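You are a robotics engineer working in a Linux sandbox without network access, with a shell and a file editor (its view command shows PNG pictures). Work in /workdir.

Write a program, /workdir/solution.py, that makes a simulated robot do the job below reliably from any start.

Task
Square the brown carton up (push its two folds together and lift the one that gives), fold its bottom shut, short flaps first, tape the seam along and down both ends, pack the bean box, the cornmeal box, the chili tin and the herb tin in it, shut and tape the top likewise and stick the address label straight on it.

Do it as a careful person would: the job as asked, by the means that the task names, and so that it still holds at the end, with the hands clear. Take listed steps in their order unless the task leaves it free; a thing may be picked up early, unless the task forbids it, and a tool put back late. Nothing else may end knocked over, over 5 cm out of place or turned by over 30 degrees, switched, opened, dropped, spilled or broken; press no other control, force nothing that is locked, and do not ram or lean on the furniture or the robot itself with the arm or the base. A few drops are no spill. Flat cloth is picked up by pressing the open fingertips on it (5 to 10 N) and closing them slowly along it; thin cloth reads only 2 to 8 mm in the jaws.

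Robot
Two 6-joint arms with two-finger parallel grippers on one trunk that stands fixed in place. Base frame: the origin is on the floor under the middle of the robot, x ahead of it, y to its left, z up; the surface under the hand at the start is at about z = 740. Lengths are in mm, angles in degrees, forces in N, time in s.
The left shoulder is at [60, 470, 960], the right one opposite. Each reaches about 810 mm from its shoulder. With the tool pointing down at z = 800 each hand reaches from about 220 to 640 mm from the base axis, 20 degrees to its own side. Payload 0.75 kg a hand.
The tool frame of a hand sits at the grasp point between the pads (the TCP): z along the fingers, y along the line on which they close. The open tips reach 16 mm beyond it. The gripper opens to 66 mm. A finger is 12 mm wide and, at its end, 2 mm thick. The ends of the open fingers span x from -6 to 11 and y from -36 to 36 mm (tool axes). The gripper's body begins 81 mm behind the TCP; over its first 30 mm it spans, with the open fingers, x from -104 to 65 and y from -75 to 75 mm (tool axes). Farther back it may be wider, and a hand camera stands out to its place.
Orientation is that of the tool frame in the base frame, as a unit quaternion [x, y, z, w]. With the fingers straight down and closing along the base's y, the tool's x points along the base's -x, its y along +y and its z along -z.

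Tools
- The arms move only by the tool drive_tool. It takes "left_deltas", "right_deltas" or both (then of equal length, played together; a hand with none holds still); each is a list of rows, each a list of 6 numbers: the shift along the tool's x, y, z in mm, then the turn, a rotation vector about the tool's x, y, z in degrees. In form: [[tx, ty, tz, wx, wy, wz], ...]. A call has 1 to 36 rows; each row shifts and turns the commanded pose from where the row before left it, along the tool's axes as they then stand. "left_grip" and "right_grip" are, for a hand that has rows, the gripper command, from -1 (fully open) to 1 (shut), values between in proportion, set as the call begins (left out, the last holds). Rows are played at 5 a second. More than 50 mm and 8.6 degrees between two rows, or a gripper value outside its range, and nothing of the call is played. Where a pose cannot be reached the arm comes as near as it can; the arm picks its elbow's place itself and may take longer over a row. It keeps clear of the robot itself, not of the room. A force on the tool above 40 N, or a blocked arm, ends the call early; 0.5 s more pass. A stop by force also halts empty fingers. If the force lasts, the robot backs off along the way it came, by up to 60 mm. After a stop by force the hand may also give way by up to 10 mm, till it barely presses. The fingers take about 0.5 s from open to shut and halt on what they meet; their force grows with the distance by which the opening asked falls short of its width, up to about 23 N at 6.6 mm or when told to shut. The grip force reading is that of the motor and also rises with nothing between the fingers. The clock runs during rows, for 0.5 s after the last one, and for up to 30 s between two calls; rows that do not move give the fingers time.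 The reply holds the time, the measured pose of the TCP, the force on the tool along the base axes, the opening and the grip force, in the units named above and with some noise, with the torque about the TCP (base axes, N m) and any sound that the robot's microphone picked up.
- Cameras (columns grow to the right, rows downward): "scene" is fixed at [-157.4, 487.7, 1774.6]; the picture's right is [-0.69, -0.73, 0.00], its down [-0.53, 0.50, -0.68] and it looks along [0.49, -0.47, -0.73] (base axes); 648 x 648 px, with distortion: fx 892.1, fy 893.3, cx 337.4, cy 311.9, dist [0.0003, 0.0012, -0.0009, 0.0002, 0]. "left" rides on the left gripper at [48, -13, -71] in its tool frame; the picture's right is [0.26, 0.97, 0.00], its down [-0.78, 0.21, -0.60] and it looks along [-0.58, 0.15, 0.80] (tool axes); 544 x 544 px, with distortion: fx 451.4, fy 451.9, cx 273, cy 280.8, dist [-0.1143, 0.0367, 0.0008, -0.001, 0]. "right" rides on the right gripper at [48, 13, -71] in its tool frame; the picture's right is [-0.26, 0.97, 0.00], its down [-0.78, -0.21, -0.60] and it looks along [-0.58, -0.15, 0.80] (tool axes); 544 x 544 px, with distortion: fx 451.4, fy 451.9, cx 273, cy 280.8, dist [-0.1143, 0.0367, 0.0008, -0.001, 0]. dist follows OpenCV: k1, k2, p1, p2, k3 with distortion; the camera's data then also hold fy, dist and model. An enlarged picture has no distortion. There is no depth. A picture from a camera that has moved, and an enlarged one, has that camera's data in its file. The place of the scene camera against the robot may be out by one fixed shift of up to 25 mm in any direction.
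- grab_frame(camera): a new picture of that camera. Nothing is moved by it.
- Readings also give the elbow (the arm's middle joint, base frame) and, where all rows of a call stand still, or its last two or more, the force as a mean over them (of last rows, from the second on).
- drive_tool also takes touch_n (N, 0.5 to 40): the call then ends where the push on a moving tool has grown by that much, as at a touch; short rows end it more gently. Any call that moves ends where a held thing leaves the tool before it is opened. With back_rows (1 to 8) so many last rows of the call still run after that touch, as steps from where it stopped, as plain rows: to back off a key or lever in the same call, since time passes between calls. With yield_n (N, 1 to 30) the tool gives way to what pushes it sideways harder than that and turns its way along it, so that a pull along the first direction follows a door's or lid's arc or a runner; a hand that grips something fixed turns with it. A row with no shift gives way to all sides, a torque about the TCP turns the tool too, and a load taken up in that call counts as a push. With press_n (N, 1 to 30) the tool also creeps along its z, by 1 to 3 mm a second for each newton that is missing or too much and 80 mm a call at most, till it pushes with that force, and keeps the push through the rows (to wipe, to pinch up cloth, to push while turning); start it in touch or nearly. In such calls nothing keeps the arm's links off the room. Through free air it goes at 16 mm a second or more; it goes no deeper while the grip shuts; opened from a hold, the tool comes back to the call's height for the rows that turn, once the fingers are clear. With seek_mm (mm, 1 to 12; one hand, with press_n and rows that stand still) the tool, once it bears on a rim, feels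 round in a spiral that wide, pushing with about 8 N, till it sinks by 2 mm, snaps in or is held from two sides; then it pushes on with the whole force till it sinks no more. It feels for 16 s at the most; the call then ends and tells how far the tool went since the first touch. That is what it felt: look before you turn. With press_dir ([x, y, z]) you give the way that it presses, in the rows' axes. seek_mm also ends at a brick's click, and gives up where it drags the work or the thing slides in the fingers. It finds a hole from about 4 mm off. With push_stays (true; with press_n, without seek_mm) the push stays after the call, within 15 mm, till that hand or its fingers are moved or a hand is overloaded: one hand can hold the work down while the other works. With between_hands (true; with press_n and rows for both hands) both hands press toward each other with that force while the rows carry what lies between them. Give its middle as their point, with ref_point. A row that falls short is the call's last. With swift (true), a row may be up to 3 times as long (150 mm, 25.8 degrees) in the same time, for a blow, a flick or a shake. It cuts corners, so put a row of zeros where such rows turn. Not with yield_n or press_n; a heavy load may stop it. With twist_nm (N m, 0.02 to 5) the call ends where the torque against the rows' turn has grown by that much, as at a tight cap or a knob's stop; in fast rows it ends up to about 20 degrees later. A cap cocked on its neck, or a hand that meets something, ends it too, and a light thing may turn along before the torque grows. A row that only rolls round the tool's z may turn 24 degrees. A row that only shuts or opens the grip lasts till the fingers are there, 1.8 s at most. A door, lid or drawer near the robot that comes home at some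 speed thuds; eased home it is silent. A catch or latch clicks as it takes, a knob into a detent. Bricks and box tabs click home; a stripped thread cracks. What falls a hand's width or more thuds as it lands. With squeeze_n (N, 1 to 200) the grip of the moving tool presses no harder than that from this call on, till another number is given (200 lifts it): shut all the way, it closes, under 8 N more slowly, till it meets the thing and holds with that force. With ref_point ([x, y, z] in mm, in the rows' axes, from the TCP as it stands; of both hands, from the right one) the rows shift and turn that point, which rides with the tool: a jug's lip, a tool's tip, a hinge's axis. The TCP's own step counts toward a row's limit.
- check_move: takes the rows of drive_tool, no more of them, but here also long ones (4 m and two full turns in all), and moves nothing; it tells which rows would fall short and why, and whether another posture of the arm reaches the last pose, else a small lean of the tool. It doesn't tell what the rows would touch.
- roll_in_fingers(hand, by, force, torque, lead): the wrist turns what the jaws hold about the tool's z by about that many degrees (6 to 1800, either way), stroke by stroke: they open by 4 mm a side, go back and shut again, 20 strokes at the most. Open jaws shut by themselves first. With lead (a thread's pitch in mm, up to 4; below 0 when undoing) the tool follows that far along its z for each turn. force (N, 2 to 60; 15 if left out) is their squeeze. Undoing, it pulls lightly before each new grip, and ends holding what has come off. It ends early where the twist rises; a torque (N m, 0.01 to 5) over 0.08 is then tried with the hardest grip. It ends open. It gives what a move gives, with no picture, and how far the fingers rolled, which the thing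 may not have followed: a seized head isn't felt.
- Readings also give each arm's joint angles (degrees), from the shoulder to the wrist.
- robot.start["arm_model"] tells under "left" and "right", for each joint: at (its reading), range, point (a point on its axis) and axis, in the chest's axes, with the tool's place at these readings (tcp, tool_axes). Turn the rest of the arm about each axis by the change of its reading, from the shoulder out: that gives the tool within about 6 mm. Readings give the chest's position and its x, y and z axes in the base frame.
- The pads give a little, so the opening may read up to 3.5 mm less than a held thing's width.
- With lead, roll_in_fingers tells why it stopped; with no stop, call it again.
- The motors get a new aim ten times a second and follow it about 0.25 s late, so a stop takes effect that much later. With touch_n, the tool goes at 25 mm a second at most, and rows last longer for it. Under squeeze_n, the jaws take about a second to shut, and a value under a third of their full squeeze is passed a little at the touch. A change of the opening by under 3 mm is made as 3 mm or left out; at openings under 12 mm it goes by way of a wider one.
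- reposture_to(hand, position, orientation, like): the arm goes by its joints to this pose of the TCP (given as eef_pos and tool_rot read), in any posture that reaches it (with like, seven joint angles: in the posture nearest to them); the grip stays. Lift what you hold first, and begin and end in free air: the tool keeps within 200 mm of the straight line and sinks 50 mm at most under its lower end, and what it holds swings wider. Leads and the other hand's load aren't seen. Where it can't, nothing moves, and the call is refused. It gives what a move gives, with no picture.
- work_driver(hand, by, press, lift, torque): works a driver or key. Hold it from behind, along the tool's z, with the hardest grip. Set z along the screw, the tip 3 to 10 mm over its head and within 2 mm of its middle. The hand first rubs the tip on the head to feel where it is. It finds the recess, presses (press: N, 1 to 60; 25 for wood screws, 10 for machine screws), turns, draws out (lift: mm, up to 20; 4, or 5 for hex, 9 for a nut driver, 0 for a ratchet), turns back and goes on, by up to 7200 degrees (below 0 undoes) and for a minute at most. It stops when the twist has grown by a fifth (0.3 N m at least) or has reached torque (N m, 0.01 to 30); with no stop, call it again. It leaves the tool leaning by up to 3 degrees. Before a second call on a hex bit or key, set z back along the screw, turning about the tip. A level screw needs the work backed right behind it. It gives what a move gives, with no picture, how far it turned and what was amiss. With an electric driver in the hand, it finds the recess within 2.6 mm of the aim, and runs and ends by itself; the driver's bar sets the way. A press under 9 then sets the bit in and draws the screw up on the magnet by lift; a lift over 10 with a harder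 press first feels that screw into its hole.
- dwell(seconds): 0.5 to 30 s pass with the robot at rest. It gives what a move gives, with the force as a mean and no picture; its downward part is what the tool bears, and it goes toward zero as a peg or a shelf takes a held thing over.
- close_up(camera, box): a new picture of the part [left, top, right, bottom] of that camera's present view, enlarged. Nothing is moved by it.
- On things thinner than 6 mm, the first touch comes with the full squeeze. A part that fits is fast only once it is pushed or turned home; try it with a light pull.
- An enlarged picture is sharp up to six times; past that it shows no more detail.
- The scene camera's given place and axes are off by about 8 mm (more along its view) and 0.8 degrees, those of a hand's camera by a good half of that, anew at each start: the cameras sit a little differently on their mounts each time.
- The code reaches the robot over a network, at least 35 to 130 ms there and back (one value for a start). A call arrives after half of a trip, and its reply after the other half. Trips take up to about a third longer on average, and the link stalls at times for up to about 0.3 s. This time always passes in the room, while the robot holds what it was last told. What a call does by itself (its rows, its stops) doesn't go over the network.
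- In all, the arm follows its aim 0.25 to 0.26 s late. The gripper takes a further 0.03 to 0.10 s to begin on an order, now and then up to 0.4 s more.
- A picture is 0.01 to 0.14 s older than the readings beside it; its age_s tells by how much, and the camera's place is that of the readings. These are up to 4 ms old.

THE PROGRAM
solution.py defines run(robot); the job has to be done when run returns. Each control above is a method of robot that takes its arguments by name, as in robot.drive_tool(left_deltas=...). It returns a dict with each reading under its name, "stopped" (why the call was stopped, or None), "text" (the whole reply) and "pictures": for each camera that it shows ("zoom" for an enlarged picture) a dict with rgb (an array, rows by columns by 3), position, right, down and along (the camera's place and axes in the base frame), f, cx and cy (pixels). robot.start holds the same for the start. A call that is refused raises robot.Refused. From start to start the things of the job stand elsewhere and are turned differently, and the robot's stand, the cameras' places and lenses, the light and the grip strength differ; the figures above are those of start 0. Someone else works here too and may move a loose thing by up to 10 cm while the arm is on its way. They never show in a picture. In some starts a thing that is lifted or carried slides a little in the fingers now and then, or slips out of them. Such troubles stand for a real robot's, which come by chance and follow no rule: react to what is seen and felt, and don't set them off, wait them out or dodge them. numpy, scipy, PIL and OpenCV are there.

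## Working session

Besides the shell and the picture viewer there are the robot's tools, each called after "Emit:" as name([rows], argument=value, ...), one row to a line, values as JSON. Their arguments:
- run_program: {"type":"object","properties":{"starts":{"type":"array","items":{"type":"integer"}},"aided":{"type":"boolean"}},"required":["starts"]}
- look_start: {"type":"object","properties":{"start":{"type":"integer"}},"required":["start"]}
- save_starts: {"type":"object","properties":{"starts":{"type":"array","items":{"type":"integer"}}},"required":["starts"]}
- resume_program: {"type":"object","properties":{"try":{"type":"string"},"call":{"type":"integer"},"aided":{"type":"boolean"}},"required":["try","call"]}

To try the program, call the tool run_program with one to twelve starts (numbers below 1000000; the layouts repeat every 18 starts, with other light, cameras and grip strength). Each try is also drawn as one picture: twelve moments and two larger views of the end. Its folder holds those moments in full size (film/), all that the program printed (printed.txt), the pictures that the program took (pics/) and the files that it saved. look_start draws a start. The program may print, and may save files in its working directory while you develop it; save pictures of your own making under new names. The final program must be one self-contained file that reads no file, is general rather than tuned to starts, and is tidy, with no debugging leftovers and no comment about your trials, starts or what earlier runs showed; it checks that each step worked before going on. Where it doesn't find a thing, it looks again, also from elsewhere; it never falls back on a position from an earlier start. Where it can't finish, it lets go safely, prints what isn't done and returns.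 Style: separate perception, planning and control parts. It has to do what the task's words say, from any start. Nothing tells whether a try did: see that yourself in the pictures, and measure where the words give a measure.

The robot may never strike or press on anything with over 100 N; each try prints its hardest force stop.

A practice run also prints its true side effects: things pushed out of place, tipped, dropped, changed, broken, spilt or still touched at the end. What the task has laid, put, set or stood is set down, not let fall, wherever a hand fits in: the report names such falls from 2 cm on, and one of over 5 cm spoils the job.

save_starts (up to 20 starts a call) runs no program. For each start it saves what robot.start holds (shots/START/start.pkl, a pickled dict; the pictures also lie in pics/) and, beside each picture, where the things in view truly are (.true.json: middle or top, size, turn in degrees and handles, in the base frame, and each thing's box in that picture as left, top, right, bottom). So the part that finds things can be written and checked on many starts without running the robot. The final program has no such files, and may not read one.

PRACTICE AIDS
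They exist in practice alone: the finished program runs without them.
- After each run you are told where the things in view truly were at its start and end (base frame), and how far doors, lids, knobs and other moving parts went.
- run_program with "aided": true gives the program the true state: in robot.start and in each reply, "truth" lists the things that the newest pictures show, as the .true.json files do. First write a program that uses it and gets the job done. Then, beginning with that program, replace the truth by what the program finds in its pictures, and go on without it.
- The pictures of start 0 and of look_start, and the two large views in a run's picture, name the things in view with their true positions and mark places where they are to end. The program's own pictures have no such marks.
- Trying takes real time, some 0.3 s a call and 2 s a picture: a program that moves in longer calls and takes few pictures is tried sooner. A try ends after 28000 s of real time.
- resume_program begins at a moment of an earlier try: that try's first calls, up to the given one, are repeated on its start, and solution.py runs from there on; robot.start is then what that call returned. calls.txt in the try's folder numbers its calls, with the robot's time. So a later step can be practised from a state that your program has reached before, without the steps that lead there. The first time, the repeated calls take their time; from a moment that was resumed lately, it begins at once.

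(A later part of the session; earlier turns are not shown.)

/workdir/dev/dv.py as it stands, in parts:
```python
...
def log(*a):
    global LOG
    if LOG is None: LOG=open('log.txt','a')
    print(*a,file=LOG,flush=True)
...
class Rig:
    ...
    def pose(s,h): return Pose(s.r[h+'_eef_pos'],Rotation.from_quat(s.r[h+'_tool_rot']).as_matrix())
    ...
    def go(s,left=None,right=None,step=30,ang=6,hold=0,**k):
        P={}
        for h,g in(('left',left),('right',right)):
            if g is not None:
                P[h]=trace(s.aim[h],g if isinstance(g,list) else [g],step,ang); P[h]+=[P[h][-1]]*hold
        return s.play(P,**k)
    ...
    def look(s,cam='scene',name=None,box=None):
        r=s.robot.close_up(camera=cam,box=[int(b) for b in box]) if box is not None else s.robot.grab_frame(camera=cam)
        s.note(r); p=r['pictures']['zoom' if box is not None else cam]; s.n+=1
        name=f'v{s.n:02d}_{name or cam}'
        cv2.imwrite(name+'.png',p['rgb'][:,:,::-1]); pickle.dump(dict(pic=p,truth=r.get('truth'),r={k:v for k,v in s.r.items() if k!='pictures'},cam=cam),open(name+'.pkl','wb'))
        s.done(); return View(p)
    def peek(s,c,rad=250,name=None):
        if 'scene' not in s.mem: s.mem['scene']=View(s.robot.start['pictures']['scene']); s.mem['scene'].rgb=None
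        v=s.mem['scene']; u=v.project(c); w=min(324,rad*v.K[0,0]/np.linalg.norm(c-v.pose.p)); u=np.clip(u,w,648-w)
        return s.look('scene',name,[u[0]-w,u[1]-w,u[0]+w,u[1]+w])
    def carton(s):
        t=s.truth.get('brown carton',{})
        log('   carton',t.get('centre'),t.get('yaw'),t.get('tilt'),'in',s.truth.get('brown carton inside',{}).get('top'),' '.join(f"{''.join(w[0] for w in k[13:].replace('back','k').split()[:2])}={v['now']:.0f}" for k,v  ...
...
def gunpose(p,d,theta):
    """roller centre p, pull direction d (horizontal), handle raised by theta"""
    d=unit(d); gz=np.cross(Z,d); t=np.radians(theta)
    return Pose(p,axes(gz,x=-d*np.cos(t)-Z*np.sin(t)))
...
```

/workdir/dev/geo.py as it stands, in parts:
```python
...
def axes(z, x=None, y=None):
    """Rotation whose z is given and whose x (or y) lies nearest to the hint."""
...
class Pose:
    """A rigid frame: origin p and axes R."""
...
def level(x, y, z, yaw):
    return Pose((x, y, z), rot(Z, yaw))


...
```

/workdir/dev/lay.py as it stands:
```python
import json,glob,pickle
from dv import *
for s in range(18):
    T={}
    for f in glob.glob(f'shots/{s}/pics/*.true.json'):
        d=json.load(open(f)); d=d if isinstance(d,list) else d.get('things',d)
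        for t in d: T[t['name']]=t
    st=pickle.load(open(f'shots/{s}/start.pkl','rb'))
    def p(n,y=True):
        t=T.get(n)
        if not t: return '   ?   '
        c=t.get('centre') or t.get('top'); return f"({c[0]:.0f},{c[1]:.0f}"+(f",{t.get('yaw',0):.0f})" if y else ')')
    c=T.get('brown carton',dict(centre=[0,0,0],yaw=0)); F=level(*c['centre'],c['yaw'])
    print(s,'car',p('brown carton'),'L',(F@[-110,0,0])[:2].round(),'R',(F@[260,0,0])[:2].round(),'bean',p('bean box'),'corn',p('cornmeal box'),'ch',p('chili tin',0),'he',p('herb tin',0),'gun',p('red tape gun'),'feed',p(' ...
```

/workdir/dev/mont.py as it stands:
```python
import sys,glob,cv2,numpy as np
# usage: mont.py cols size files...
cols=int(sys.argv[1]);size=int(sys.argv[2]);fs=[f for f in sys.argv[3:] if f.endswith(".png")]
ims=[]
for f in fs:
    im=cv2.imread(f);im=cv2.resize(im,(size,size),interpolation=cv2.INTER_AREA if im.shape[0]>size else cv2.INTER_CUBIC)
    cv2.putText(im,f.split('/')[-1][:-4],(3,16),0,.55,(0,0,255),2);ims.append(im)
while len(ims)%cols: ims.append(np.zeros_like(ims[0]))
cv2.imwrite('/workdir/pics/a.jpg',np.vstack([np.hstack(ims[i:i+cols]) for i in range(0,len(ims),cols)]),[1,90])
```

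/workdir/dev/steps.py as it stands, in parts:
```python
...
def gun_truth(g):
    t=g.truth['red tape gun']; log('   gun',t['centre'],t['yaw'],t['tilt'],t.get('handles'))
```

```bash
cd /workdir && cat dev/geo.py dev/kin.py dev/dv.py dev/steps.py dev/exp.py solution.py last
```

```text
import numpy as np
import cv2
from scipy.spatial.transform import Rotation

X, Y, Z = np.eye(3)
HANDS = ("left", "right")


def vec(*a):
    return np.array(a, float)


def unit(v):
    v = np.asarray(v, float)
    return v / np.linalg.norm(v)


def wrap(a, period=360.0):
    return (a + period / 2) % period - period / 2


def rot(axis, degrees):
    return Rotation.from_rotvec(unit(axis) * degrees, degrees=True).as_matrix()


def rotvec(R):
    return Rotation.from_matrix(R).as_rotvec(degrees=True)


def from_rotvec(v):
    return Rotation.from_rotvec(np.array(v, float), degrees=True).as_matrix()


def axes(z, x=None, y=None):
    """Rotation whose z is given and whose x (or y) lies nearest to the hint."""
    z = unit(z)
    if x is None:
        x = np.cross(y, z)
    x = unit(np.asarray(x, float) - z * np.dot(x, z))
    return np.stack([x, np.cross(z, x), z], 1)


class Pose:
    """A rigid frame: origin p and axes R."""

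    def __init__(self, p=(0, 0, 0), R=None):
        self.p = np.array(p, float)
        self.R = np.eye(3) if R is None else np.array(R, float)

    def __matmul__(self, other):
        if isinstance(other, Pose):
            return Pose(self.p + self.R @ other.p, self.R @ other.R)
        return np.asarray(other, float) @ self.R.T + self.p

    def inv(self):
        return Pose(-self.R.T @ self.p, self.R.T)

    def moved(self, shift):
        return Pose(self.p + shift, self.R)

    def ahead(self, distance):
        return self.moved(self.R[:, 2] * distance)

    def turned(self, axis, degrees, about=None):
        about = self.p if about is None else about
        T = rot(axis, degrees)
        return Pose(about + T @ (self.p - about), T @ self.R)

    def blend(self, other, t):
        return Pose(self.p + t * (other.p - self.p), self.R @ from_rotvec(t * rotvec(self.R.T @ other.R)))

    def gap(self, other):
        return np.linalg.norm(other.p - self.p), np.linalg.norm(rotvec(self.R.T @ other.R))

    @property
    def yaw(self):
        return np.degrees(np.arctan2(self.R[1, 0], self.R[0, 0]))


def level(x, y, z, yaw):
    return Pose((x, y, z), rot(Z, yaw))


class View:
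    """A picture with the camera that took it."""

    def __init__(self, picture):
        self.rgb = np.ascontiguousarray(picture["rgb"])
        self.pose = Pose(picture["position"], axes(picture["along"], x=picture["right"]))
        self.K = np.array([[picture["f"], 0, picture["cx"]], [0, picture.get("fy", picture["f"]), picture["cy"]], [0, 0, 1.0]])
        self.dist = np.array(picture.get("dist", np.zeros(5)), float)
        self.size = self.rgb.shape[0]

    def project(self, points):
        q = self.pose.inv() @ np.asarray(points, float)
        depth = np.maximum(q[..., 2], 1e-3)
        x, y = q[..., 0] / depth, q[..., 1] / depth
        k1, k2, p1, p2, _ = self.dist
        r2 = np.minimum(x * x + y * y, 2.0)
        gain = 1 + k1 * r2 + k2 * r2 * r2
        u = x * gain + 2 * p1 * x * y + p2 * (r2 + 2 * x * x)
        v = y * gain + p1 * (r2 + 2 * y * y) + 2 * p2 * x * y
        return np.stack([self.K[0, 0] * u + self.K[0, 2], self.K[1, 1] * v + self.K[1, 2]], -1)

    def rays(self, pixels):
        pixels = np.asarray(pixels, float)
        n = cv2.undistortPoints(pixels.reshape(-1, 1, 2), self.K, self.dist).reshape(-1, 2)
        d = np.c_[n, np.ones(len(n))] @ self.pose.R.T
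        return (d / np.linalg.norm(d, axis=1, keepdims=True)).reshape(pixels.shape[:-1] + (3,))

    def at_height(self, pixels, z):
        d = self.rays(pixels)
        return self.pose.p + d * ((z - self.pose.p[2]) / d[..., 2:3])
from geo import *
SHOULDER = {"left": vec(60, 470, 960), "right": vec(60, -470, 960)}
UPPER, FORE, TOOL, CRANK = 305.9, 300.0, 200.0, 11.3
LIMITS = np.array([[-175, 175], [-104, 70], [2, 178], [-175, 175], [-105, 126], [-175, 175]], float)

def fk(hand, q):
    s = 1 if hand == "right" else -1
    R = rot(Z, s * q[0]); p = SHOULDER[hand]
    elbow = p + R @ rot(Y, q[1] + CRANK) @ Z * UPPER
    R = R @ rot(Y, q[1] + q[2] - 90)
    wrist = elbow + R @ X * FORE
    R = R @ rot(X, s * q[3]) @ rot(Y, q[4]) @ rot(X, s * q[5])
    R = R @ rot(Y, 90)
    return Pose(wrist + R @ Z * TOOL, R), elbow, wrist

def ik(hand, T):
    """Both wrist branches for the elbow-up posture; [] where out of reach."""
    s = 1 if hand == "right" else -1
    w = T.p - T.R[:, 2] * TOOL - SHOULDER[hand]
    d = np.linalg.norm(w)
    if d > UPPER + FORE - 0.5 or d < 60: return []
    yaw = np.degrees(np.arctan2(w[1], w[0]))
    lean = np.degrees(np.arctan2(np.hypot(w[0], w[1]), w[2]))
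    a = np.degrees(np.arccos((UPPER**2 + d*d - FORE**2) / (2 * UPPER * d)))
    b = np.degrees(np.arccos((FORE**2 + d*d - UPPER**2) / (2 * FORE * d)))
    q1 = lean - a - CRANK; q2 = lean + b - q1
    M = (rot(Z, yaw) @ rot(Y, q1 + q2 - 90)).T @ T.R @ rot(Y, -90)
    out = []
    for sg in (1, -1):
        q4 = sg * np.degrees(np.arccos(np.clip(M[0, 0], -1, 1)))
        q3 = np.degrees(np.arctan2(sg * M[1, 0], -sg * M[2, 0]))
        q5 = np.degrees(np.arctan2(sg * M[0, 1], sg * M[0, 2]))
        out.append(vec(s * yaw, q1, q2, s * q3, q4, s * q5))
    return out

def slack(q): return np.minimum(q - LIMITS[:, 0], LIMITS[:, 1] - q).min()
from kin import *
import pickle, os, sys, traceback
np.set_printoptions(precision=1,suppress=True,linewidth=220)
LOG=None
def log(*a):
    global LOG
    if LOG is None: LOG=open('log.txt','a')
    print(*a,file=LOG,flush=True)
DOWN=axes(-Z,x=-X)
FRICTION=vec(.19,.43,.52,.18,.2,.24)
SOFT=vec(.77,.29,.29,.85,.4,1.0)
def jac(h,q):
    T=fk(h,q)[0]; J=np.zeros((6,6))
    for i in range(6):
        d=q.copy(); d[i]+=.01; U=fk(h,d)[0]
        J[:3,i]=(U.p-T.p)/1000/np.radians(.01); J[3:,i]=np.radians(rotvec(U.R@T.R.T))/np.radians(.01)
    return J
def pushing(h,T,F,at=None,q=None):
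    '''pose to command so that the tool, held at T, pushes with F (N) at point at'''
    q=near(h,T,vec(0,30,90,0,60,0) if q is None else q); F=np.array(F,float)
    at=tipof(T) if at is None else at
    return fk(h,q+SOFT*(jac(h,q).T@np.r_[F,np.cross((at-T.p)/1000,F)]))[0]
def trace(start,goals,step=30,ang=6):
    out=[]
    for g in goals:
        d,a=start.gap(g); n=max(1,int(np.ceil(max(d/step,a/ang))))
        out+=[start.blend(g,(i+1)/n) for i in range(n)]; start=g
    return out
def jpath(h,q0,q1,step=38,ang=7):
    n=1
    while True:
        P=[fk(h,q0+(q1-q0)*i/n)[0] for i in range(n+1)]
        if all(a.gap(b)[0]<=step and a.gap(b)[1]<=ang for a,b in zip(P,P[1:])): return P[1:]
        n+=1
def near(h,T,q,m=0):
    S=[x for x in ik(h,T) if slack(x)>m]
    return min(S,key=lambda x:np.abs(x-q).sum()) if S else None
class Rig:
    def __init__(s,robot,resume=None):
        s.robot=robot; s.r=robot.start; s.n=0; s.calls=0; s.truth={}; s.hist={}; s.quiet=False; s.mem={}
        s.aim={h:s.pose(h) for h in HANDS}; s.cmd=dict(s.aim); s.lead={h:np.zeros(6) for h in HANDS}; s.qa={h:s.q(h) for h in HANDS}
        if resume:
            H=pickle.load(open(f'/workdir/runs/{resume[0]}/hist.pkl','rb'))
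            s.calls=resume[1]; s.aim,s.cmd,s.lead,s.qa,s.mem=pickle.loads(H[s.calls]); s.hist={k:v for k,v in H.items() if k<=s.calls}
        s.note(robot.start)
    def note(s,r):
        for t in r.get('truth') or []: s.truth[t['name']]=t
        if r.get('pictures'): s.fresh={t['name']:t for t in r.get('truth') or []}
    def pose(s,h): return Pose(s.r[h+'_eef_pos'],Rotation.from_quat(s.r[h+'_tool_rot']).as_matrix())
    def q(s,h): return np.delete(np.array(s.r[h+'_joint angles'],float),2)
    def force(s,h): return np.array(s.r.get(h+'_mean force',s.r[h+'_ft_force']),float)
    def done(s):
        s.calls+=1; s.hist[s.calls]=pickle.dumps((s.aim,s.cmd,s.lead,s.qa,s.mem)); pickle.dump(s.hist,open('hist.pkl','wb'))
    def play(s,paths,grip=None,**k):
        n=max(map(len,paths.values()))
        paths={h:p+[p[-1]]*(n-len(p)) for h,p in paths.items()}
        for h,p in paths.items():
            q=s.qa[h]
            for i,g in enumerate(p):
                q2=near(h,g,q)
                if q2 is None or np.abs(q2-q).max()>45:
                    log('UNREACHABLE',h,i,n,g.p,q,ik(h,g)); raise RuntimeError('unreachable')
                q=q2
        for i in range(0,n,36):
            a=dict(k)
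            for h,p in paths.items():
                rows=[]
                for g in p[i:i+36]:
                    q=near(h,g,s.qa[h]); s.lead[h]=np.clip(s.lead[h]+2*(q-s.qa[h]),-FRICTION,FRICTION); s.qa[h]=q; s.aim[h]=g
                    c=fk(h,q+s.lead[h])[0]; d=s.cmd[h].inv()@c; rows.append([*map(float,d.p.round(4)),*map(float,rotvec(d.R).round(4))]); s.cmd[h]=c
                a[h+'_deltas']=rows
                if grip and h in grip: a[h+'_grip']=grip[h]
            s.r=r=s.robot.drive_tool(**a); s.note(r)
            if not s.quiet:
              for h in paths:
                m=s.pose(h)
                log(f"#{s.calls+1} {h[0]}",m.p.round(),'e',m.p-s.aim[h].p,rotvec(m.R@s.aim[h].R.T).round(),'F',s.force(h).round(),'M',r[h+'_moment'],'op',r[h+'_opening'],'q',s.q(h).astype(int))
            with open('loads.pkl','ab') as f:
                for h in paths:
                    if not r['stopped']: pickle.dump((h,s.qa[h]+s.lead[h],s.q(h),s.force(h),r[h+'_moment'],s.cmd[h],s.pose(h)),f)
            extra={x:r[x] for x in r if x not in('text','time','truth','pictures','stops so far') and not x.startswith(('stopped in','left_','right_','chest','left joints','right joints')) and r[x] is not None}
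            if extra: log('   ',str(extra)[:100])
            if r['stopped'] or any('out of reach' in x for x in r) or 'press_n' in k or 'yield_n' in k:
                for h in paths: s.sync(h)
            s.done()
            if r['stopped']: return False
        return True
    def sync(s,h):
        s.cmd[h]=s.aim[h]=s.pose(h); s.lead[h]=np.zeros(6); s.qa[h]=near(h,s.aim[h],s.q(h),-5)
    def go(s,left=None,right=None,step=30,ang=6,hold=0,**k):
        P={}
        for h,g in(('left',left),('right',right)):
            if g is not None:
                P[h]=trace(s.aim[h],g if isinstance(g,list) else [g],step,ang); P[h]+=[P[h][-1]]*hold
        return s.play(P,**k)
    def swing(s,left=None,right=None,step=38,ang=7,**k):
        P={}
        for h,g in(('left',left),('right',right)):
            if g is not None:
                q=s.qa[h]; P[h]=[]
                for t in (g if isinstance(g,list) else [g]):
                    S=[x for x in ik(h,t) if slack(x)>0 and x[4]*q[4]>0] if isinstance(t,Pose) else [t]
                    if not S: log('UNREACHABLE swing',h,t.p,ik(h,t)); raise RuntimeError('unreachable')
                    P[h]+=jpath(h,q,S[0],step,ang); q=S[0]
        return s.play(P,**k)
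    def grip(s,h,v,rows=3,**k): return s.play({h:[s.aim[h]]*rows},grip={h:v},**k)
    def look(s,cam='scene',name=None,box=None):
        r=s.robot.close_up(camera=cam,box=[int(b) for b in box]) if box is not None else s.robot.grab_frame(camera=cam)
        s.note(r); p=r['pictures']['zoom' if box is not None else cam]; s.n+=1
        name=f'v{s.n:02d}_{name or cam}'
        cv2.imwrite(name+'.png',p['rgb'][:,:,::-1]); pickle.dump(dict(pic=p,truth=r.get('truth'),r={k:v for k,v in s.r.items() if k!='pictures'},cam=cam),open(name+'.pkl','wb'))
        s.done(); return View(p)
    def peek(s,c,rad=250,name=None):
        if 'scene' not in s.mem: s.mem['scene']=View(s.robot.start['pictures']['scene']); s.mem['scene'].rgb=None
        v=s.mem['scene']; u=v.project(c); w=min(324,rad*v.K[0,0]/np.linalg.norm(c-v.pose.p)); u=np.clip(u,w,648-w)
        return s.look('scene',name,[u[0]-w,u[1]-w,u[0]+w,u[1]+w])
    def carton(s):
        t=s.truth.get('brown carton',{})
        log('   carton',t.get('centre'),t.get('yaw'),t.get('tilt'),'in',s.truth.get('brown carton inside',{}).get('top'),' '.join(f"{''.join(w[0] for w in k[13:].replace('back','k').split()[:2])}={v['now']:.0f}" for k,v in sorted(s.truth.items()) if 'now' in v))
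    def gun(s):
        t=s.truth.get('red tape gun',{}); log('   gun',t.get('centre'),t.get('yaw'),t.get('tilt'),t.get('handles'),t.get('size'))
def camera_on(h):
    sg=1 if h=='right' else -1
    return Pose((48,13*sg,-71),axes((-.58,-.15*sg,.80),x=(-.26*sg,.97,0)))
def look_at(h,target,direction,dist,xhint):
    d=unit(direction)
    return Pose(np.array(target)-d*dist,axes(d,y=xhint))@camera_on(h).inv()
def load(f):
    d=pickle.load(open(f,'rb')); v=View(d['pic']); v.truth={t['name']:t for t in d['truth'] or []}; v.r=d['r']; return v
def gunframe(g):
    t=g.truth['red tape gun']; return Pose(t['centre'],rot(Z,t['yaw'])@rot(Y,t['tilt']))@Pose((141.5,-50.5,0))
def gunpose(p,d,theta):
    """roller centre p, pull direction d (horizontal), handle raised by theta"""
    d=unit(d); gz=np.cross(Z,d); t=np.radians(theta)
    return Pose(p,axes(gz,x=-d*np.cos(t)-Z*np.sin(t)))
def tip(p,z,x): 
    R=axes(z,x=x); return Pose(np.array(p,float)-R[:,2]*16,R)
def lean(d,t): return unit(d)*np.sin(np.radians(t))-Z*np.cos(np.radians(t))
sind=lambda a:np.sin(np.radians(a)); cosd=lambda a:np.cos(np.radians(a))
def tipof(T): return T@[0,0,16]
def hook(p,d,t,half=33):
    """open hand, inner face of the outer finger faces d (horizontal), tip edge at p, tool leaning t toward d; camera side chosen by sgn"""
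    d=unit(d); z=lean(d,t); y=unit(d*cosd(t)+Z*sind(t)); x=np.cross(y,z); s=1
    if x[0]>0: x,y,s=-x,-y,-1
    R=np.stack([x,y,z],1)
    return Pose(np.array(p,float)-R@vec(2.5,-s*half,16),R)
def hooktip(T,d,half=33):
    s=1 if T.R[:,1]@d>0 else -1
    return T@vec(2.5,-s*half,16)
def settle(g,goals,n=2,gain=1.0,**k):
    """go and correct the read error"""
    off={h:np.zeros(3) for h in goals}
    g.go(**goals,**k)
    for i in range(n):
        for h in goals: off[h]+=gain*(goals[h].p-g.pose(h).p)
        g.go(**{h:goals[h].moved(off[h]) for h in goals},hold=1)
    return off

def corner(p,d,t):
    """closed hand, side edge toward d, camera side toward d; tip corner at p"""
    d=unit(d); R=axes(lean(d,t),x=d); return Pose(np.array(p,float)-R@vec(8,0,16),R)
def cornertip(T): return T@vec(8,0,16)
def flat(p,d,t):
    """closed hand, flat face toward d, camera away from the robot... tip middle at p"""
    return hook(p,d,t,0)
def mid(T): return T@vec(2.5,0,16)
def back(p,f,t,u=0,side=1):
    """closed hand pointing toward horizontal f with lean t; the point u up the lower finger's back lies at p. side: +1 camera to the right of f"""
    f=unit(f); z=lean(f,t); R=axes(z,x=side*np.cross(f,Z)); dn=-f*cosd(t)-Z*sind(t)
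    return Pose(np.array(p,float)-R@vec(2.5,0,16-u)-dn*(.293*u+(2 if u else 0)),R)
from dv import *
def frame(g):
    """carton frame from truth: origin at the rim's middle, x along the seam (near +x)"""
    t=g.fresh
    for u,v,o in(('brown carton','brown carton back wall',90),('brown carton left wall','brown carton right wall',0)):
        if u in t and v in t:
            P=[np.array(t[u]['centre']),np.array(t[v]['centre'])]
            c=(P[0]+P[1])/2; y=wrap(t['brown carton']['yaw'] if 'brown carton' in t else np.degrees(np.arctan2(*(P[0]-P[1])[1::-1]))+o,180)
            return level(c[0],c[1],c[2]+50.5,y)
    f=t['brown carton']; y=wrap(f['yaw'],180); F=level(*f['centre'],y)
    w=[np.array(t[k]['centre']) for k in t if k.endswith('wall')][0]; s=np.sign((F.inv()@w)[1])
    return F@Pose((0,s*76.5,50.5))
def short_at(C,end,a,dz=0,t0=46,side=1):
    d=-end*C.R[:,0]; hinge=C@vec(end*110.5,0,-3.5)
    e=Z*cosd(a)+d*sind(a); n=Z*sind(a)-d*cosd(a)
    f=-d if end>0 else rot(Z,np.interp(a,[50,90],[-15,0]))@-d
    if a<=62: return back(hinge+76*e+2*n+Z*dz,f,t0,25,side*end)
    return back(hinge+51*e+3*n+Z*dz,f,np.interp(a,[62,90,120],[t0,30,5]),0,side*end)
def long_at(C,sd,a,dz=0,x=0,side=1):
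    d=-sd*C.R[:,1]; hinge=C@vec(x,sd*76.5,0)
    e=Z*cosd(a)+d*sind(a); n=Z*sind(a)-d*cosd(a)
    return back(hinge+76*e+2*n+Z*dz,d,np.interp(a,[0,40,80],[85,65,55]),np.interp(a,[0,50,80],[25,25,15]),side)
def straddle(C,x,dz,az=-30,t=45,y=0):
    f=C.R@rot(Z,az)@X; R=axes(lean(f,t),x=-f); return Pose(C@vec(x,y,2+dz)-R@vec(8,0,16),R)
def gun_truth(g):
    t=g.truth['red tape gun']; log('   gun',t['centre'],t['yaw'],t['tilt'],t.get('handles'))
from steps import *
def run(robot):
    g=Rig(robot,('043_start11',157)); c=vec(390,-110,880)
    def ang(r=300):
        g.peek(c,r); g.carton()
    C=g.mem['C']
    g.go(left=straddle(C,-65,-26,y=6),step=8,hold=2); ang()
    H=Pose((-187.7,33.3,-12.6),axes((.327,.02,-.945),x=(-.94,.05,-.33))); g.mem['H']=H
    d=-C.R[:,0]
    g.swing(right=gunpose(vec(470,-330,900),d,85)@H)
    g.go(right=[gunpose(C@vec(150,-130,-30),d,90)@H,gunpose(C@vec(150,0,-45),d,95)@H],hold=2); ang(); gun_truth(g); g.look('right'); g.look('left')
    log(g.pose('right')@H.inv()@vec(-141.5,50.5,0),g.pose('right')@H.inv()@vec(-230,32.6,0))
import sys, shutil
sys.path.insert(0,'/workdir/dev')
def run(robot):
    shutil.copy('/workdir/dev/exp.py','exp_used.txt')
    import exp
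    exp.run(robot)
#!/bin/bash
# last [cols size]: print log of newest run and montage
d=$(ls -d /workdir/runs/* | tail -1); echo $d; cd $d; cut -c1-${W:-230} log.txt | tail -${N:-60}; tail -5 printed.txt | cut -c1-300
if [ -n "$1" ]; then c=$1; s=$2; shift; shift; /workdir/py /workdir/dev/mont.py $c $s ${@:-v*.png}; fi
```

View /workdir/start0/pics/000_scene.png

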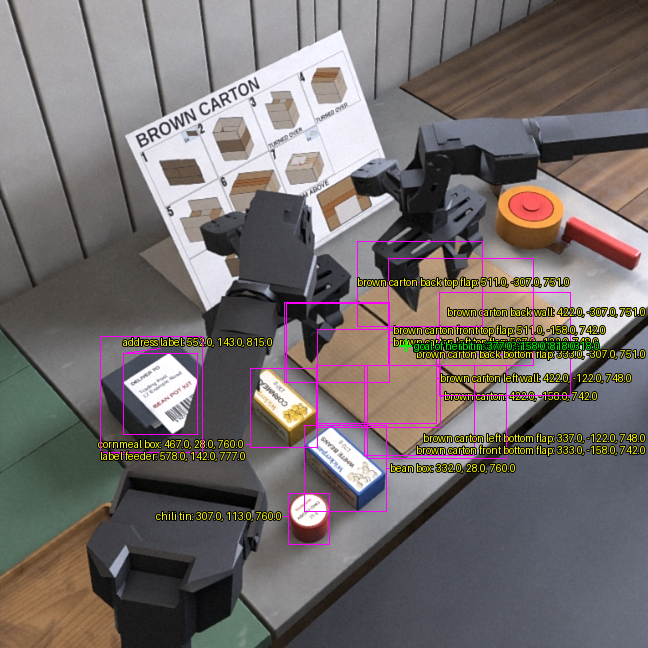

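```bash
cd /workdir && ./py dev/lay.py; cat shots/11/pics/000_scene.true.json | head -c 6000; ls pics
```

```text
0 car (422,-158,-90) L [422. -48.] R [ 422. -418.] bean (332,28,0) corn (467,28,0) ch (307,113) he (442,145) gun    ?    feed (578,142,-90) leaf    ?    cam [-157.  488. 1775.]
1 car (365,-216,-77) L [ 340. -109.] R [ 423. -469.] bean (518,16,-5) corn (254,-4,1) ch (287,136) he (430,96) gun    ?    feed (561,145,-88) leaf    ?    cam [-159.  438. 1819.]
2 car (372,-157,-90) L [372. -47.] R [ 372. -417.] bean (282,28,0) corn (417,28,0) ch (256,201) he (346,165) gun    ?    feed (528,143,-90) leaf    ?    cam [ 268. -762. 1431.]
3 car (365,-110,-66) L [320. -10.] R [ 471. -348.] bean (329,82,-11) corn (521,149,30) ch (279,164) he (402,196) gun    ?    feed    ?    leaf    ?    cam [ 258. -630. 1567.]
4 car    ?    L [-110.    0.] R [260.   0.] bean (255,-3,-8) corn (392,-54,1) ch (574,-107) he (253,78) gun    ?    feed (583,98,-95) leaf    ?    cam [ 231. -862. 1424.]
5 car (422,-258,-90) L [ 422. -148.] R [ 422. -518.] bean (341,-88,34) corn (589,-109,-98) ch (325,66) he (412,49) gun    ?    feed (578,42,-90) leaf    ?    cam [  67.  252. 1531.]
6 car (348,-165,-91) L [350. -55.] R [ 343. -425.] bean (293,29,0) corn (432,4,0) ch (451,149) he (284,175) gun    ?    feed    ?    leaf    ?    cam [ 288. -669. 1507.]
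7 car (436,-179,-114) L [481. -79.] R [ 330. -417.] bean (323,-5,1) corn (574,22,-19) ch (454,194) he (465,45) gun    ?    feed    ?    leaf    ?    cam [  95. -780. 1405.]
8 car (358,-148,-72) L [324. -43.] R [ 438. -395.] bean (332,81,31) corn (551,53,-38) ch (286,200) he (469,187) gun    ?    feed (599,202,-89) leaf    ?    cam [ 248. -730. 1375.]
9 car (389,-235,-118) L [ 441. -138.] R [ 267. -465.] bean (282,-37,-14) corn (427,-15,56) ch (262,57) he (442,104) gun    ?    feed    ?    leaf    ?    cam [ 164. -789. 1462.]
10 car (372,-158,-90) L [372. -48.] R [ 372. -418.] bean (279,132,-108) corn (417,28,0) ch (519,-1) he (386,141) gun    ?    feed (528,142,-90) leaf    ?    cam [  -7.  240. 1593.]
11 car (372,-107,-90) L [372.   3.] R [ 372. -367.] bean (430,91,-176) corn (554,62,-156) ch (297,93) he (383,175) gun    ?    feed (528,193,-90) leaf    ?    cam [ -98.  409. 1378.]
12 car    ?    L [-110.    0.] R [260.   0.] bean (263,51,-32) corn (425,3,179) ch (257,-51) he (534,-2) gun    ?    feed (432,129,-74) leaf    ?    cam [   8. -769. 1406.]
13 car (372,-58,-90) L [372.  52.] R [ 372. -318.] bean (282,128,0) corn (417,128,0) ch (257,213) he (383,266) gun    ?    feed    ?    leaf    ?    cam [-545. -960. 1836.]
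14 car    ?    L [-110.    0.] R [260.   0.] bean (282,-72,0) corn (417,-72,0) ch (369,49) he (274,86) gun    ?    feed (528,42,-90) leaf (731,-322,-90) cam [  36. -833. 1396.]
15 car (342,-76,-80) L [323.  32.] R [ 387. -332.] bean (298,265,177) corn (434,122,-8) ch (402,212) he (252,125) gun    ?    feed    ?    leaf    ?    cam [-464. -733. 2124.]
16 car (422,-208,-90) L [422. -98.] R [ 422. -468.] bean (332,-22,0) corn (482,-36,-82) ch (333,154) he (457,143) gun    ?    feed (578,92,-90) leaf    ?    cam [ 275. -647. 1589.]
17 car (416,-167,-104) L [443. -60.] R [ 353. -419.] bean (264,9,3) corn (405,50,-48) ch (236,88) he (397,164) gun    ?    feed    ?    leaf    ?    cam [ 254. -646. 1583.]
{"time_s": 0.0, "things": [{"name": "brown carton", "centre": [372.0, -107.0, 742.0], "size": [220.0, 101.0, 4.0], "yaw": -90.0, "tilt": 0, "foot_top_z": [740.0, 743.0], "box": [317, 374, 464, 436]}, {"name": "bean box", "centre": [430.0, 91.0, 760.0], "size": [105.0, 50.0, 40.0], "yaw": -176.0, "tilt": 0, "foot_top_z": [740.0, 780.0], "box": [211, 365, 301, 454]}, {"name": "brown carton inside", "top": [327.0, -107.0, 818.0], "size": [208.0, 138.0], "yaw": -90.0}, {"name": "cornmeal box", "centre": [554.0, 62.0, 760.0], "size": [105.0, 50.0, 40.0], "yaw": -156.0, "tilt": 0, "foot_top_z": [740.0, 780.0], "box": [173, 313, 264, 375]}, {"name": "chili tin", "centre": [297.0, 93.0, 760.0], "size": [50.0, 50.0, 40.0], "yaw": 0.0, "tilt": 0, "foot_top_z": [740.0, 780.0], "box": [303, 447, 351, 507]}, {"name": "herb tin", "centre": [383.0, 175.0, 760.0], "size": [50.0, 50.0, 40.0], "yaw": -113.0, "tilt": 0, "foot_top_z": [740.0, 780.0], "box": [192, 437, 242, 498]}, {"name": "address label", "centre": [502.0, 193.0, 815.0], "size": [76.0, 114.0, 0.0], "yaw": -90.0, "tilt": 0, "foot_top_z":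 [814.0, 816.0], "box": [87, 340, 198, 424]}, {"name": "label feeder", "centre": [528.0, 193.0, 777.0], "size": [120.0, 118.0, 75.0], "yaw": -90.0, "tilt": 0, "foot_top_z": [740.0, 815.0], "box": [60, 324, 205, 462]}, {"name": "brown carton left bottom flap", "centre": [287.0, -72.0, 748.0], "handles": [[257.0, -96.0, 749.0]], "moves": "turns", "axis": [0.0, -1.0, 0.03], "pivot": [325.0, -72.0, 748.0], "now": 0.0, "shut_open": [90.0, 0.0], "box": [372, 372, 503, 469]}, {"name": "brown carton left wall", "centre": [372.0, -72.0, 748.0], "moves": "turns", "axis": [-1.0, 0.0, 0.0], "pivot": [372.0, -147.0, 749.0], "now": 2.0, "shut_open": [90.0, 0.0], "box": [319, 335, 458, 432]}, {"name": "brown carton front bottom flap", "centre": [283.0, -107.0, 742.0], "handles": [[253.0, -72.0, 742.0]], "moves": "turns", "axis": [0.0, 1.0, 0.0], "pivot": [321.0, -107.0, 742.0], "now": 0.0, "shut_open": [90.0, 0.0], "box": [376, 375, 541, 473]}, {"name": "brown carton back wall", "centre": [372.0, -257.0, 751.0], "moves": "turns", "axis": [-1.0, 0.0, 0.0], "pivot": [372.0, -367.0, 749.0], "now": 178.0, "shut_open": [90.0, 0.0], "box": [403, 274, 564, 374]}, {"name": "brown carton back bottom flap", "centre": [283.0, -257.0, 751.0], "handles": [[254.0, -293.0, 751.0]], "moves": "turns", "axis": [0.0, -1.0, 0.0], "pivot": [321.0, -257.0, 751.0], "now": 0.0, "shut_open": [90.0, 0.0], "box": [462, 307, 608, 406]}, {"name": "brown carton left top flap", "centre": [457.0, -72.0, 748.0], "handles": [[487.0, -72.0, 748.0]], "moves": "turns", "axis": [0.0, 1.0, -0.03], "pivot": [419.0, -72.0, 748.0], "now": 0.0, "shut_open": [90.0, 0.0], "box": [285, 310, 403, 386]}, {"name": "brown carton front top flap", "centre": [461.0, -107.0, 742.0], "handles": [[491.0, -107.0, 742.0]], "moves": "turns", "axis":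 [0.0, -1.0, 0.0], "pivot": [423.0, -107.0, 742.0], "now": 0.0, "shut_open": [90.0, 0.0], "box": [283, 311, 403, 387]}, {"name": "wooden tray", "centre": [347.0, 440.0, 752.0], "size": [210.0, 210.0, 25.0], "yaw": -90.0, "tilt": 0, "foot_top_z": [740.0, 765.0], "box": [0, 508, 142, 650]}]}a.jpg
ov0.jpg
ov1.jpg
ov2.jpg
```

```bash
cd /workdir && N=30 W=200 ./last 3 420; cat > /tmp/a.py <<'E'
from steps import *
H=Pose((-187.7,33.3,-12.6),axes((.327,.02,-.945),x=(-.94,.05,-.33)))
C=level(387,-110,916.5,9); d=-C.R[:,0]
for p,th in [((150,0,-45),95),((135,0,-45),90),((125,0,-55),88),((125,0,12),88),((0,0,14),60),((-110,0,14),35),((-125,0,-55),30),((-125,0,-55),55)]:
    T=gunpose(C@vec(*p),d,th)@H
    w=T.p-T.R[:,2]*200-SHOULDER['right']
    print(p,th,T.p,np.linalg.norm(w).round(),ik('right',T))
E
./py /tmp/a.py
```

```text
/workdir/runs/044_start11
#158 l [ 318. -121.  935.] e [ 1.3 -7.9 25.7] [-2. -2. -1.] F [ 1. -5. 12.] M [0.04, -0.06, -0.04] op 66.1 q [ 77  44  57 -46  56  75]
   carton [375.0, -33.0, 866.0] -171.0 90 in [387.0, -108.0, 911.0] kb=88 kt=-1 kw=90 fb=90 ft=9 lb=90 rb=90 rt=-1 rw=90
#160 r [ 484. -317. 1074.] e [ -0.5  -2.3 -16.1] [-0.  2. -0.] F [-6.  0. -5.] M [-0.06, 0.06, 0.0] op 19.9 q [-4 19 86 69 94 69]
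UNREACHABLE right 9 13 [ 583.   -93.  1059.3] [ 16.5  55.   26.2  69.9  85.7 106.5] []
           ~~~~~~^^^^^^^
  File "/workdir/dev/dv.py", line 62, in play
    log('UNREACHABLE',h,i,n,g.p,q,ik(h,g)); raise RuntimeError('unreachable')
                                            ^^^^^^^^^^^^^^^^^^^^^^^^^^^^^^^^^
RuntimeError: unreachable
(150, 0, -45) 95 [ 582.1  -66.3 1055.6] 616.0 []
(135, 0, -45) 90 [ 551.3  -71.2 1059.2] 582.0 [array([22.3, 46.4, 43.4, 70.3, 76.4, 97.5]), array([  22.3,   46.4,   43.4, -109.7,  -76.4,  -82.5])]
(125, 0, -55) 88 [ 534.9  -73.8 1050.2] 562.0 [array([22.7, 40.9, 55.2, 71.9, 73.3, 89.6]), array([  22.7,   40.9,   55.2, -108.1,  -73.3,  -90.4])]
(125, 0, 12) 88 [ 534.9  -73.8 1117.2] 584.0 [array([ 22.7,  41.1,  42.1,  68.8,  77.6, 102.1]), array([  22.7,   41.1,   42.1, -111.2,  -77.6,  -77.9])]
(0, 0, 14) 60 [ 320.8 -107.7 1109.7] 368.0 [array([ 33.7,  -6.9, 116.5,  84.9,  51.8,  48.4]), array([  33.7,   -6.9,  116.5,  -95.1,  -51.8, -131.6])]
(-110, 0, 14) 35 [ 143.4 -135.8 1065.4] 205.0 [array([ 67.4, -32.9, 151.7, 140.3,  23.7, -19.1]), array([ 67.4, -32.9, 151.7, -39.7, -23.7, 160.9])]
(-125, 0, -55) 30 [ 117.5 -139.9  984.2] 147.0 [array([ 77.8, -16.3, 163.2, 174.7,  48.6, -55.7]), array([ 77.8, -16.3, 163.2,  -5.3, -48.6, 124.3])]
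(-125, 0, -55) 55 [ 182.2 -129.7 1034.4] 223.0 [array([ 52.9, -22.5, 148. , 115.5,  36.7,  15.5]), array([  52.9,  -22.5,  148. ,  -64.5,  -36.7, -164.5])]
```

View /workdir/pics/a.jpg

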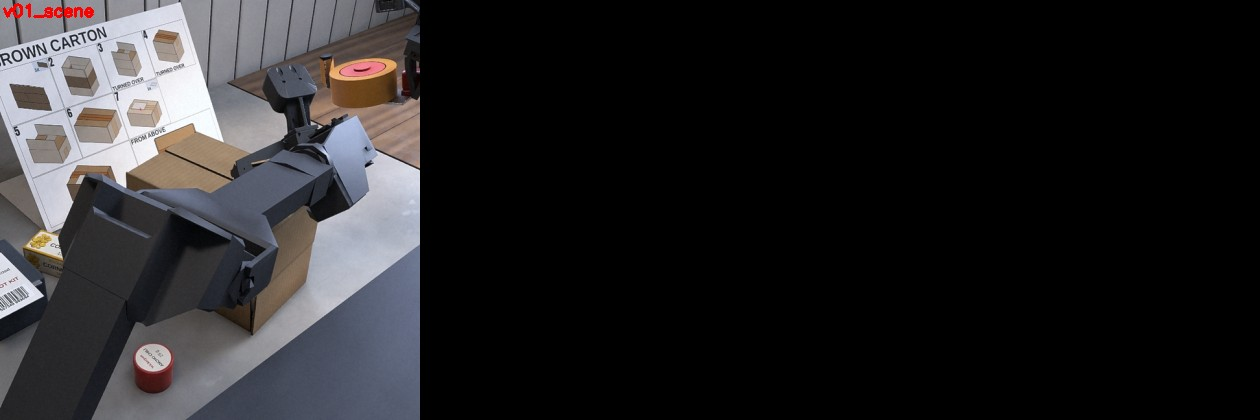

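```bash
cd /workdir && ./py dev/mont.py 2 648 shots/13/pics/000_scene.png shots/15/pics/000_scene.png
```

```text
(no output)
```

View /workdir/pics/a.jpg

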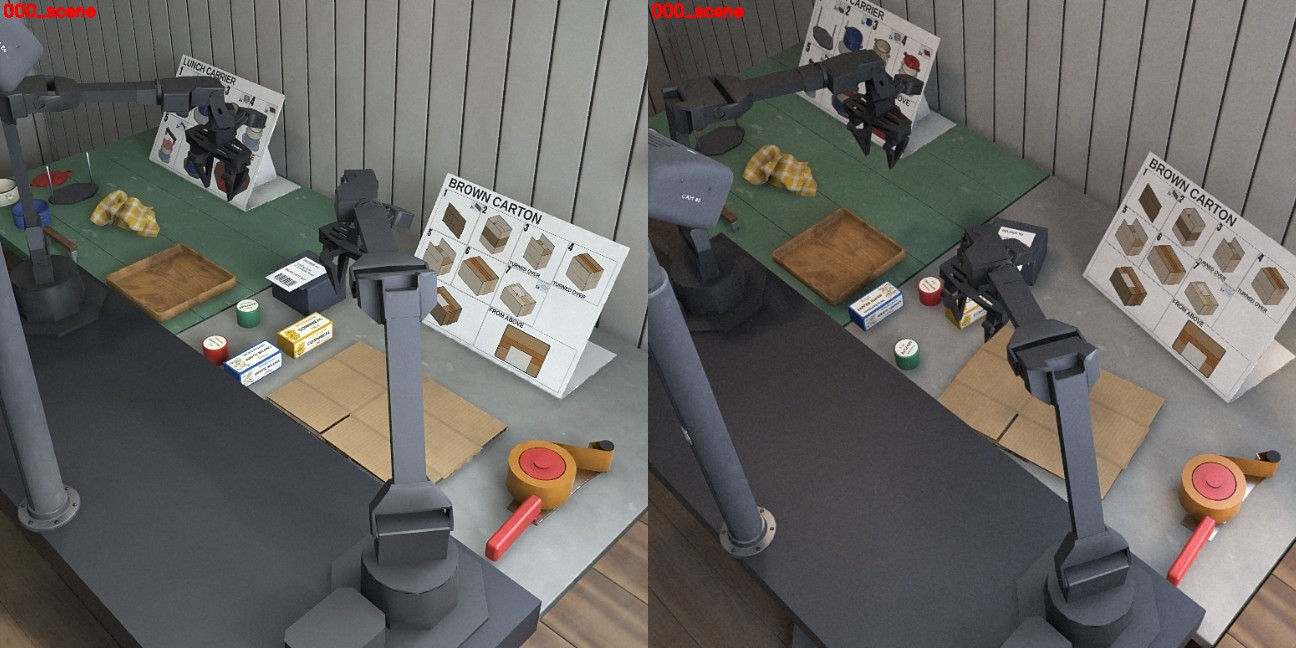

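```bash
cd /workdir && cat > dev/exp.py <<'E'
from steps import *
def run(robot):
    g=Rig(robot,('044_start11',160)); c=vec(430,-110,920)
    def ang(r=260):
        g.peek(c,r); g.carton(); gun_truth(g); log('   pred',g.pose('right')@H.inv()@vec(-141.5,50.5,0),'roller',C.inv()@(g.pose('right')@H.inv()).p)
    C=g.mem['C']; H=g.mem['H']; d=-C.R[:,0]
    G=lambda x,y,z,t: gunpose(C@vec(x,y,z+16),d,t)@H
    g.go(right=[G(140,-130,-30,86),G(142,0,-50,86)],hold=2); ang(); g.look('right'); g.look('left')
    for x in (134,128,122,118):
        g.go(right=G(x,0,-50,88),step=4,hold=2)
    ang()
    log(g.truth.keys())
E
echo
```

```text
(no output)
```

Emit:
resume_program(try="044_start11", call=160, aided=true)

```text
start 11: the program ran to its end; ended at 385 s after 9 calls; force stops 0; side effects: parcel back bottom is still touched; parcel front bottom is still touched; parcel gun is still touched; picture: runs/045_start11/film.png
truly, at the start (base frame, mm): brown carton middle [372.0, -107.0, 742.0], turned -90.0 degrees; bean box middle [430.0, 91.0, 760.0], turned -176.0 degrees; brown carton inside top [327.0, -107.0, 818.0], turned -90.0 degrees; cornmeal box middle [554.0, 62.0, 760.0], turned -156.0 degrees; chili tin middle [297.0, 93.0, 760.0], turned 0.0 degrees; herb tin middle [383.0, 175.0, 760.0], turned -113.0 degrees; address label middle [502.0, 193.0, 815.0], turned -90.0 degrees; label feeder middle [528.0, 193.0, 777.0], turned -90.0 degrees; brown carton left bottom flap middle [287.0, -72.0, 748.0], turned to 0.0 degrees (shut 90.0, open 0.0); brown carton left wall middle [372.0, -72.0, 748.0], turned to 2.0 degrees (shut 90.0, open 0.0); brown carton front bottom flap middle [283.0, -107.0, 742.0], turned to 0.0 degrees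 (shut 90.0, open 0.0); brown carton back wall middle [372.0, -257.0, 751.0], turned to 178.0 degrees (shut 90.0, open 0.0); brown carton back bottom flap middle [283.0, -257.0, 751.0], turned to 0.0 degrees (shut 90.0, open 0.0); brown carton left top flap middle [457.0, -72.0, 748.0], turned to 0.0 degrees (shut 90.0, open 0.0); brown carton front top flap middle [461.0, -107.0, 742.0], turned to 0.0 degrees (shut 90.0, open 0.0); wooden tray middle [347.0, 440.0, 752.0], turned -90.0 degrees
truly, at the end (base frame, mm): brown carton middle [375.0, -33.0, 866.0], turned -171.0 degrees; brown carton inside top [387.0, -109.0, 911.0], turned -171.0 degrees; cornmeal box middle [554.0, 62.0, 760.0], turned -156.0 degrees; chili tin middle [297.0, 93.0, 760.0], turned 0.0 degrees; address label middle [502.0, 193.0, 815.0], turned -90.0 degrees; brown carton right bottom flap middle [314.0, -121.0, 913.0], turned to 90.0 degrees (shut 90.0, open 0.0); red tape gun middle [556.0, -86.0, 993.0], turned -6.0 degrees; brown carton front bottom flap middle [381.0, -71.0, 916.0], turned to 90.3 degrees (shut 90.0, open 0.0); brown carton back bottom flap middle [393.0, -147.0, 918.0], turned to 88.7 degrees (shut 90.0, open 0.0); brown carton right wall middle [277.0, -127.0, 866.0], turned to 89.8 degrees (shut 90.0, open 0.0); brown carton back wall middle [399.0, -185.0, 866.0], turned to 90.2 degrees (shut 90.0, open 0.0); brown carton left bottom flap middle [460.0, -98.0, 913.0], turned to 90.0 degrees (shut 90.0, open 0.0); brown carton right top flap middle [276.0, -127.0, 781.0], turned to -0.9 degrees (shut 90.0, open 0.0); brown carton left wall middle [498.0, -92.0, 866.0], turned to 89.8 degrees (shut 90.0, open 0.0); brown carton front top flap middle [376.0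, -40.0, 777.0], turned to 8.8 degrees (shut 90.0, open 0.0); brown carton left top flap middle [497.0, -93.0, 781.0], turned to 1.4 degrees (shut 90.0, open 0.0)
truly, parts that move: brown carton left bottom flap turns from 90 (shut) to 0 (open) degrees: 0 at the start, 0 to 90 on the way, 90 at the end; brown carton left wall turns from 90 (shut) to 0 (open) degrees: 2 at the start, 2 to 89.9 on the way, 89.8 at the end; brown carton front bottom flap turns from 90 (shut) to 0 (open) degrees: 0 at the start, 0 to 90.3 on the way, 90.3 at the end; brown carton back wall turns from 90 (shut) to 0 (open) degrees: 178 at the start, 90.1 to 178 on the way, 90.2 at the end; brown carton back bottom flap turns from 90 (shut) to 0 (open) degrees: 0 at the start, 0 to 88.7 on the way, 88.7 at the end; brown carton left top flap turns from 90 (shut) to 0 (open) degrees: 0 at the start, 0 to 1.4 on the way, 1.4 at the end; brown carton front top flap turns from 90 (shut) to 0 (open) degrees: 0 at the start, 0 to 9.3 on the way, 8.8 at the end; brown carton right bottom flap turns from 90 (shut) to 0 (open) degrees: 89.3 at the start, 89.3 to 90 on the way, 90 at the end
```

```bash
cd /workdir && N=30 W=260 ./last 2 600
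```

```text
/workdir/runs/045_start11
#161 r [ 547.  -72. 1052.] e [  1.5   0.8 -19.6] [-1.  2. -0.] F [-8. -3. -5.] M [0.11, 0.1, 0.04] op 19.9 q [22 44 48 70 74 92]
   carton [375.0, -33.0, 866.0] -171.0 90 in [387.0, -108.0, 911.0] kb=89 kw=90 fb=90 ft=9 lb=90 lw=90 rb=90 rt=-1 rw=90
   gun [564.0, -77.0, 1001.0] -6.0 89 [[544.0, -81.0, 1094.0]]
   pred [ 567.2  -81.8 1007. ] roller [136.8  -0.6 -52.6]
#165 r [ 545.  -72. 1053.] e [  1.1   0.6 -18.4] [-1.  2. -0.] F [-9. -3. -5.] M [0.12, 0.0, -0.04] op 19.9 q [22 44 48 70 75 94]
#166 r [ 546.  -76. 1042.] e [  7.8  -2.3 -29.2] [-1.  2. -1.] F [12.  5. -4.] M [0.06, -0.42, 0.05] op 19.9 q [22 43 51 70 74 92]
#167 r [ 541.  -79. 1043.] e [  9.4  -4.4 -27.9] [-1.  1. -1.] F [13.  4. -4.] M [0.14, -0.5, 0.03] op 19.9 q [22 41 54 71 73 91]
#168 r [ 539.  -80. 1044.] e [ 10.6  -5.  -27.1] [-1.  1. -1.] F [12.  4. -4.] M [0.17, -0.57, 0.04] op 19.9 q [22 40 56 71 72 90]
   carton [375.0, -33.0, 866.0] -171.0 90 in [387.0, -109.0, 911.0] kb=89 kw=90 fb=90 ft=9 lb=90 lw=90 rb=90 rt=-1 rw=90
   gun [556.0, -86.0, 993.0] -6.0 89 [[535.0, -89.0, 1085.0]]
   pred [558.  -91.1 998.3] roller [123.   -8.3 -60.3]
dict_keys(['brown carton', 'bean box', 'brown carton inside', 'cornmeal box', 'chili tin', 'address label', 'brown carton right bottom flap', 'red tape gun', 'brown carton front bottom flap', 'brown carton back bottom flap', 'brown carton right wall', 'brown c
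```

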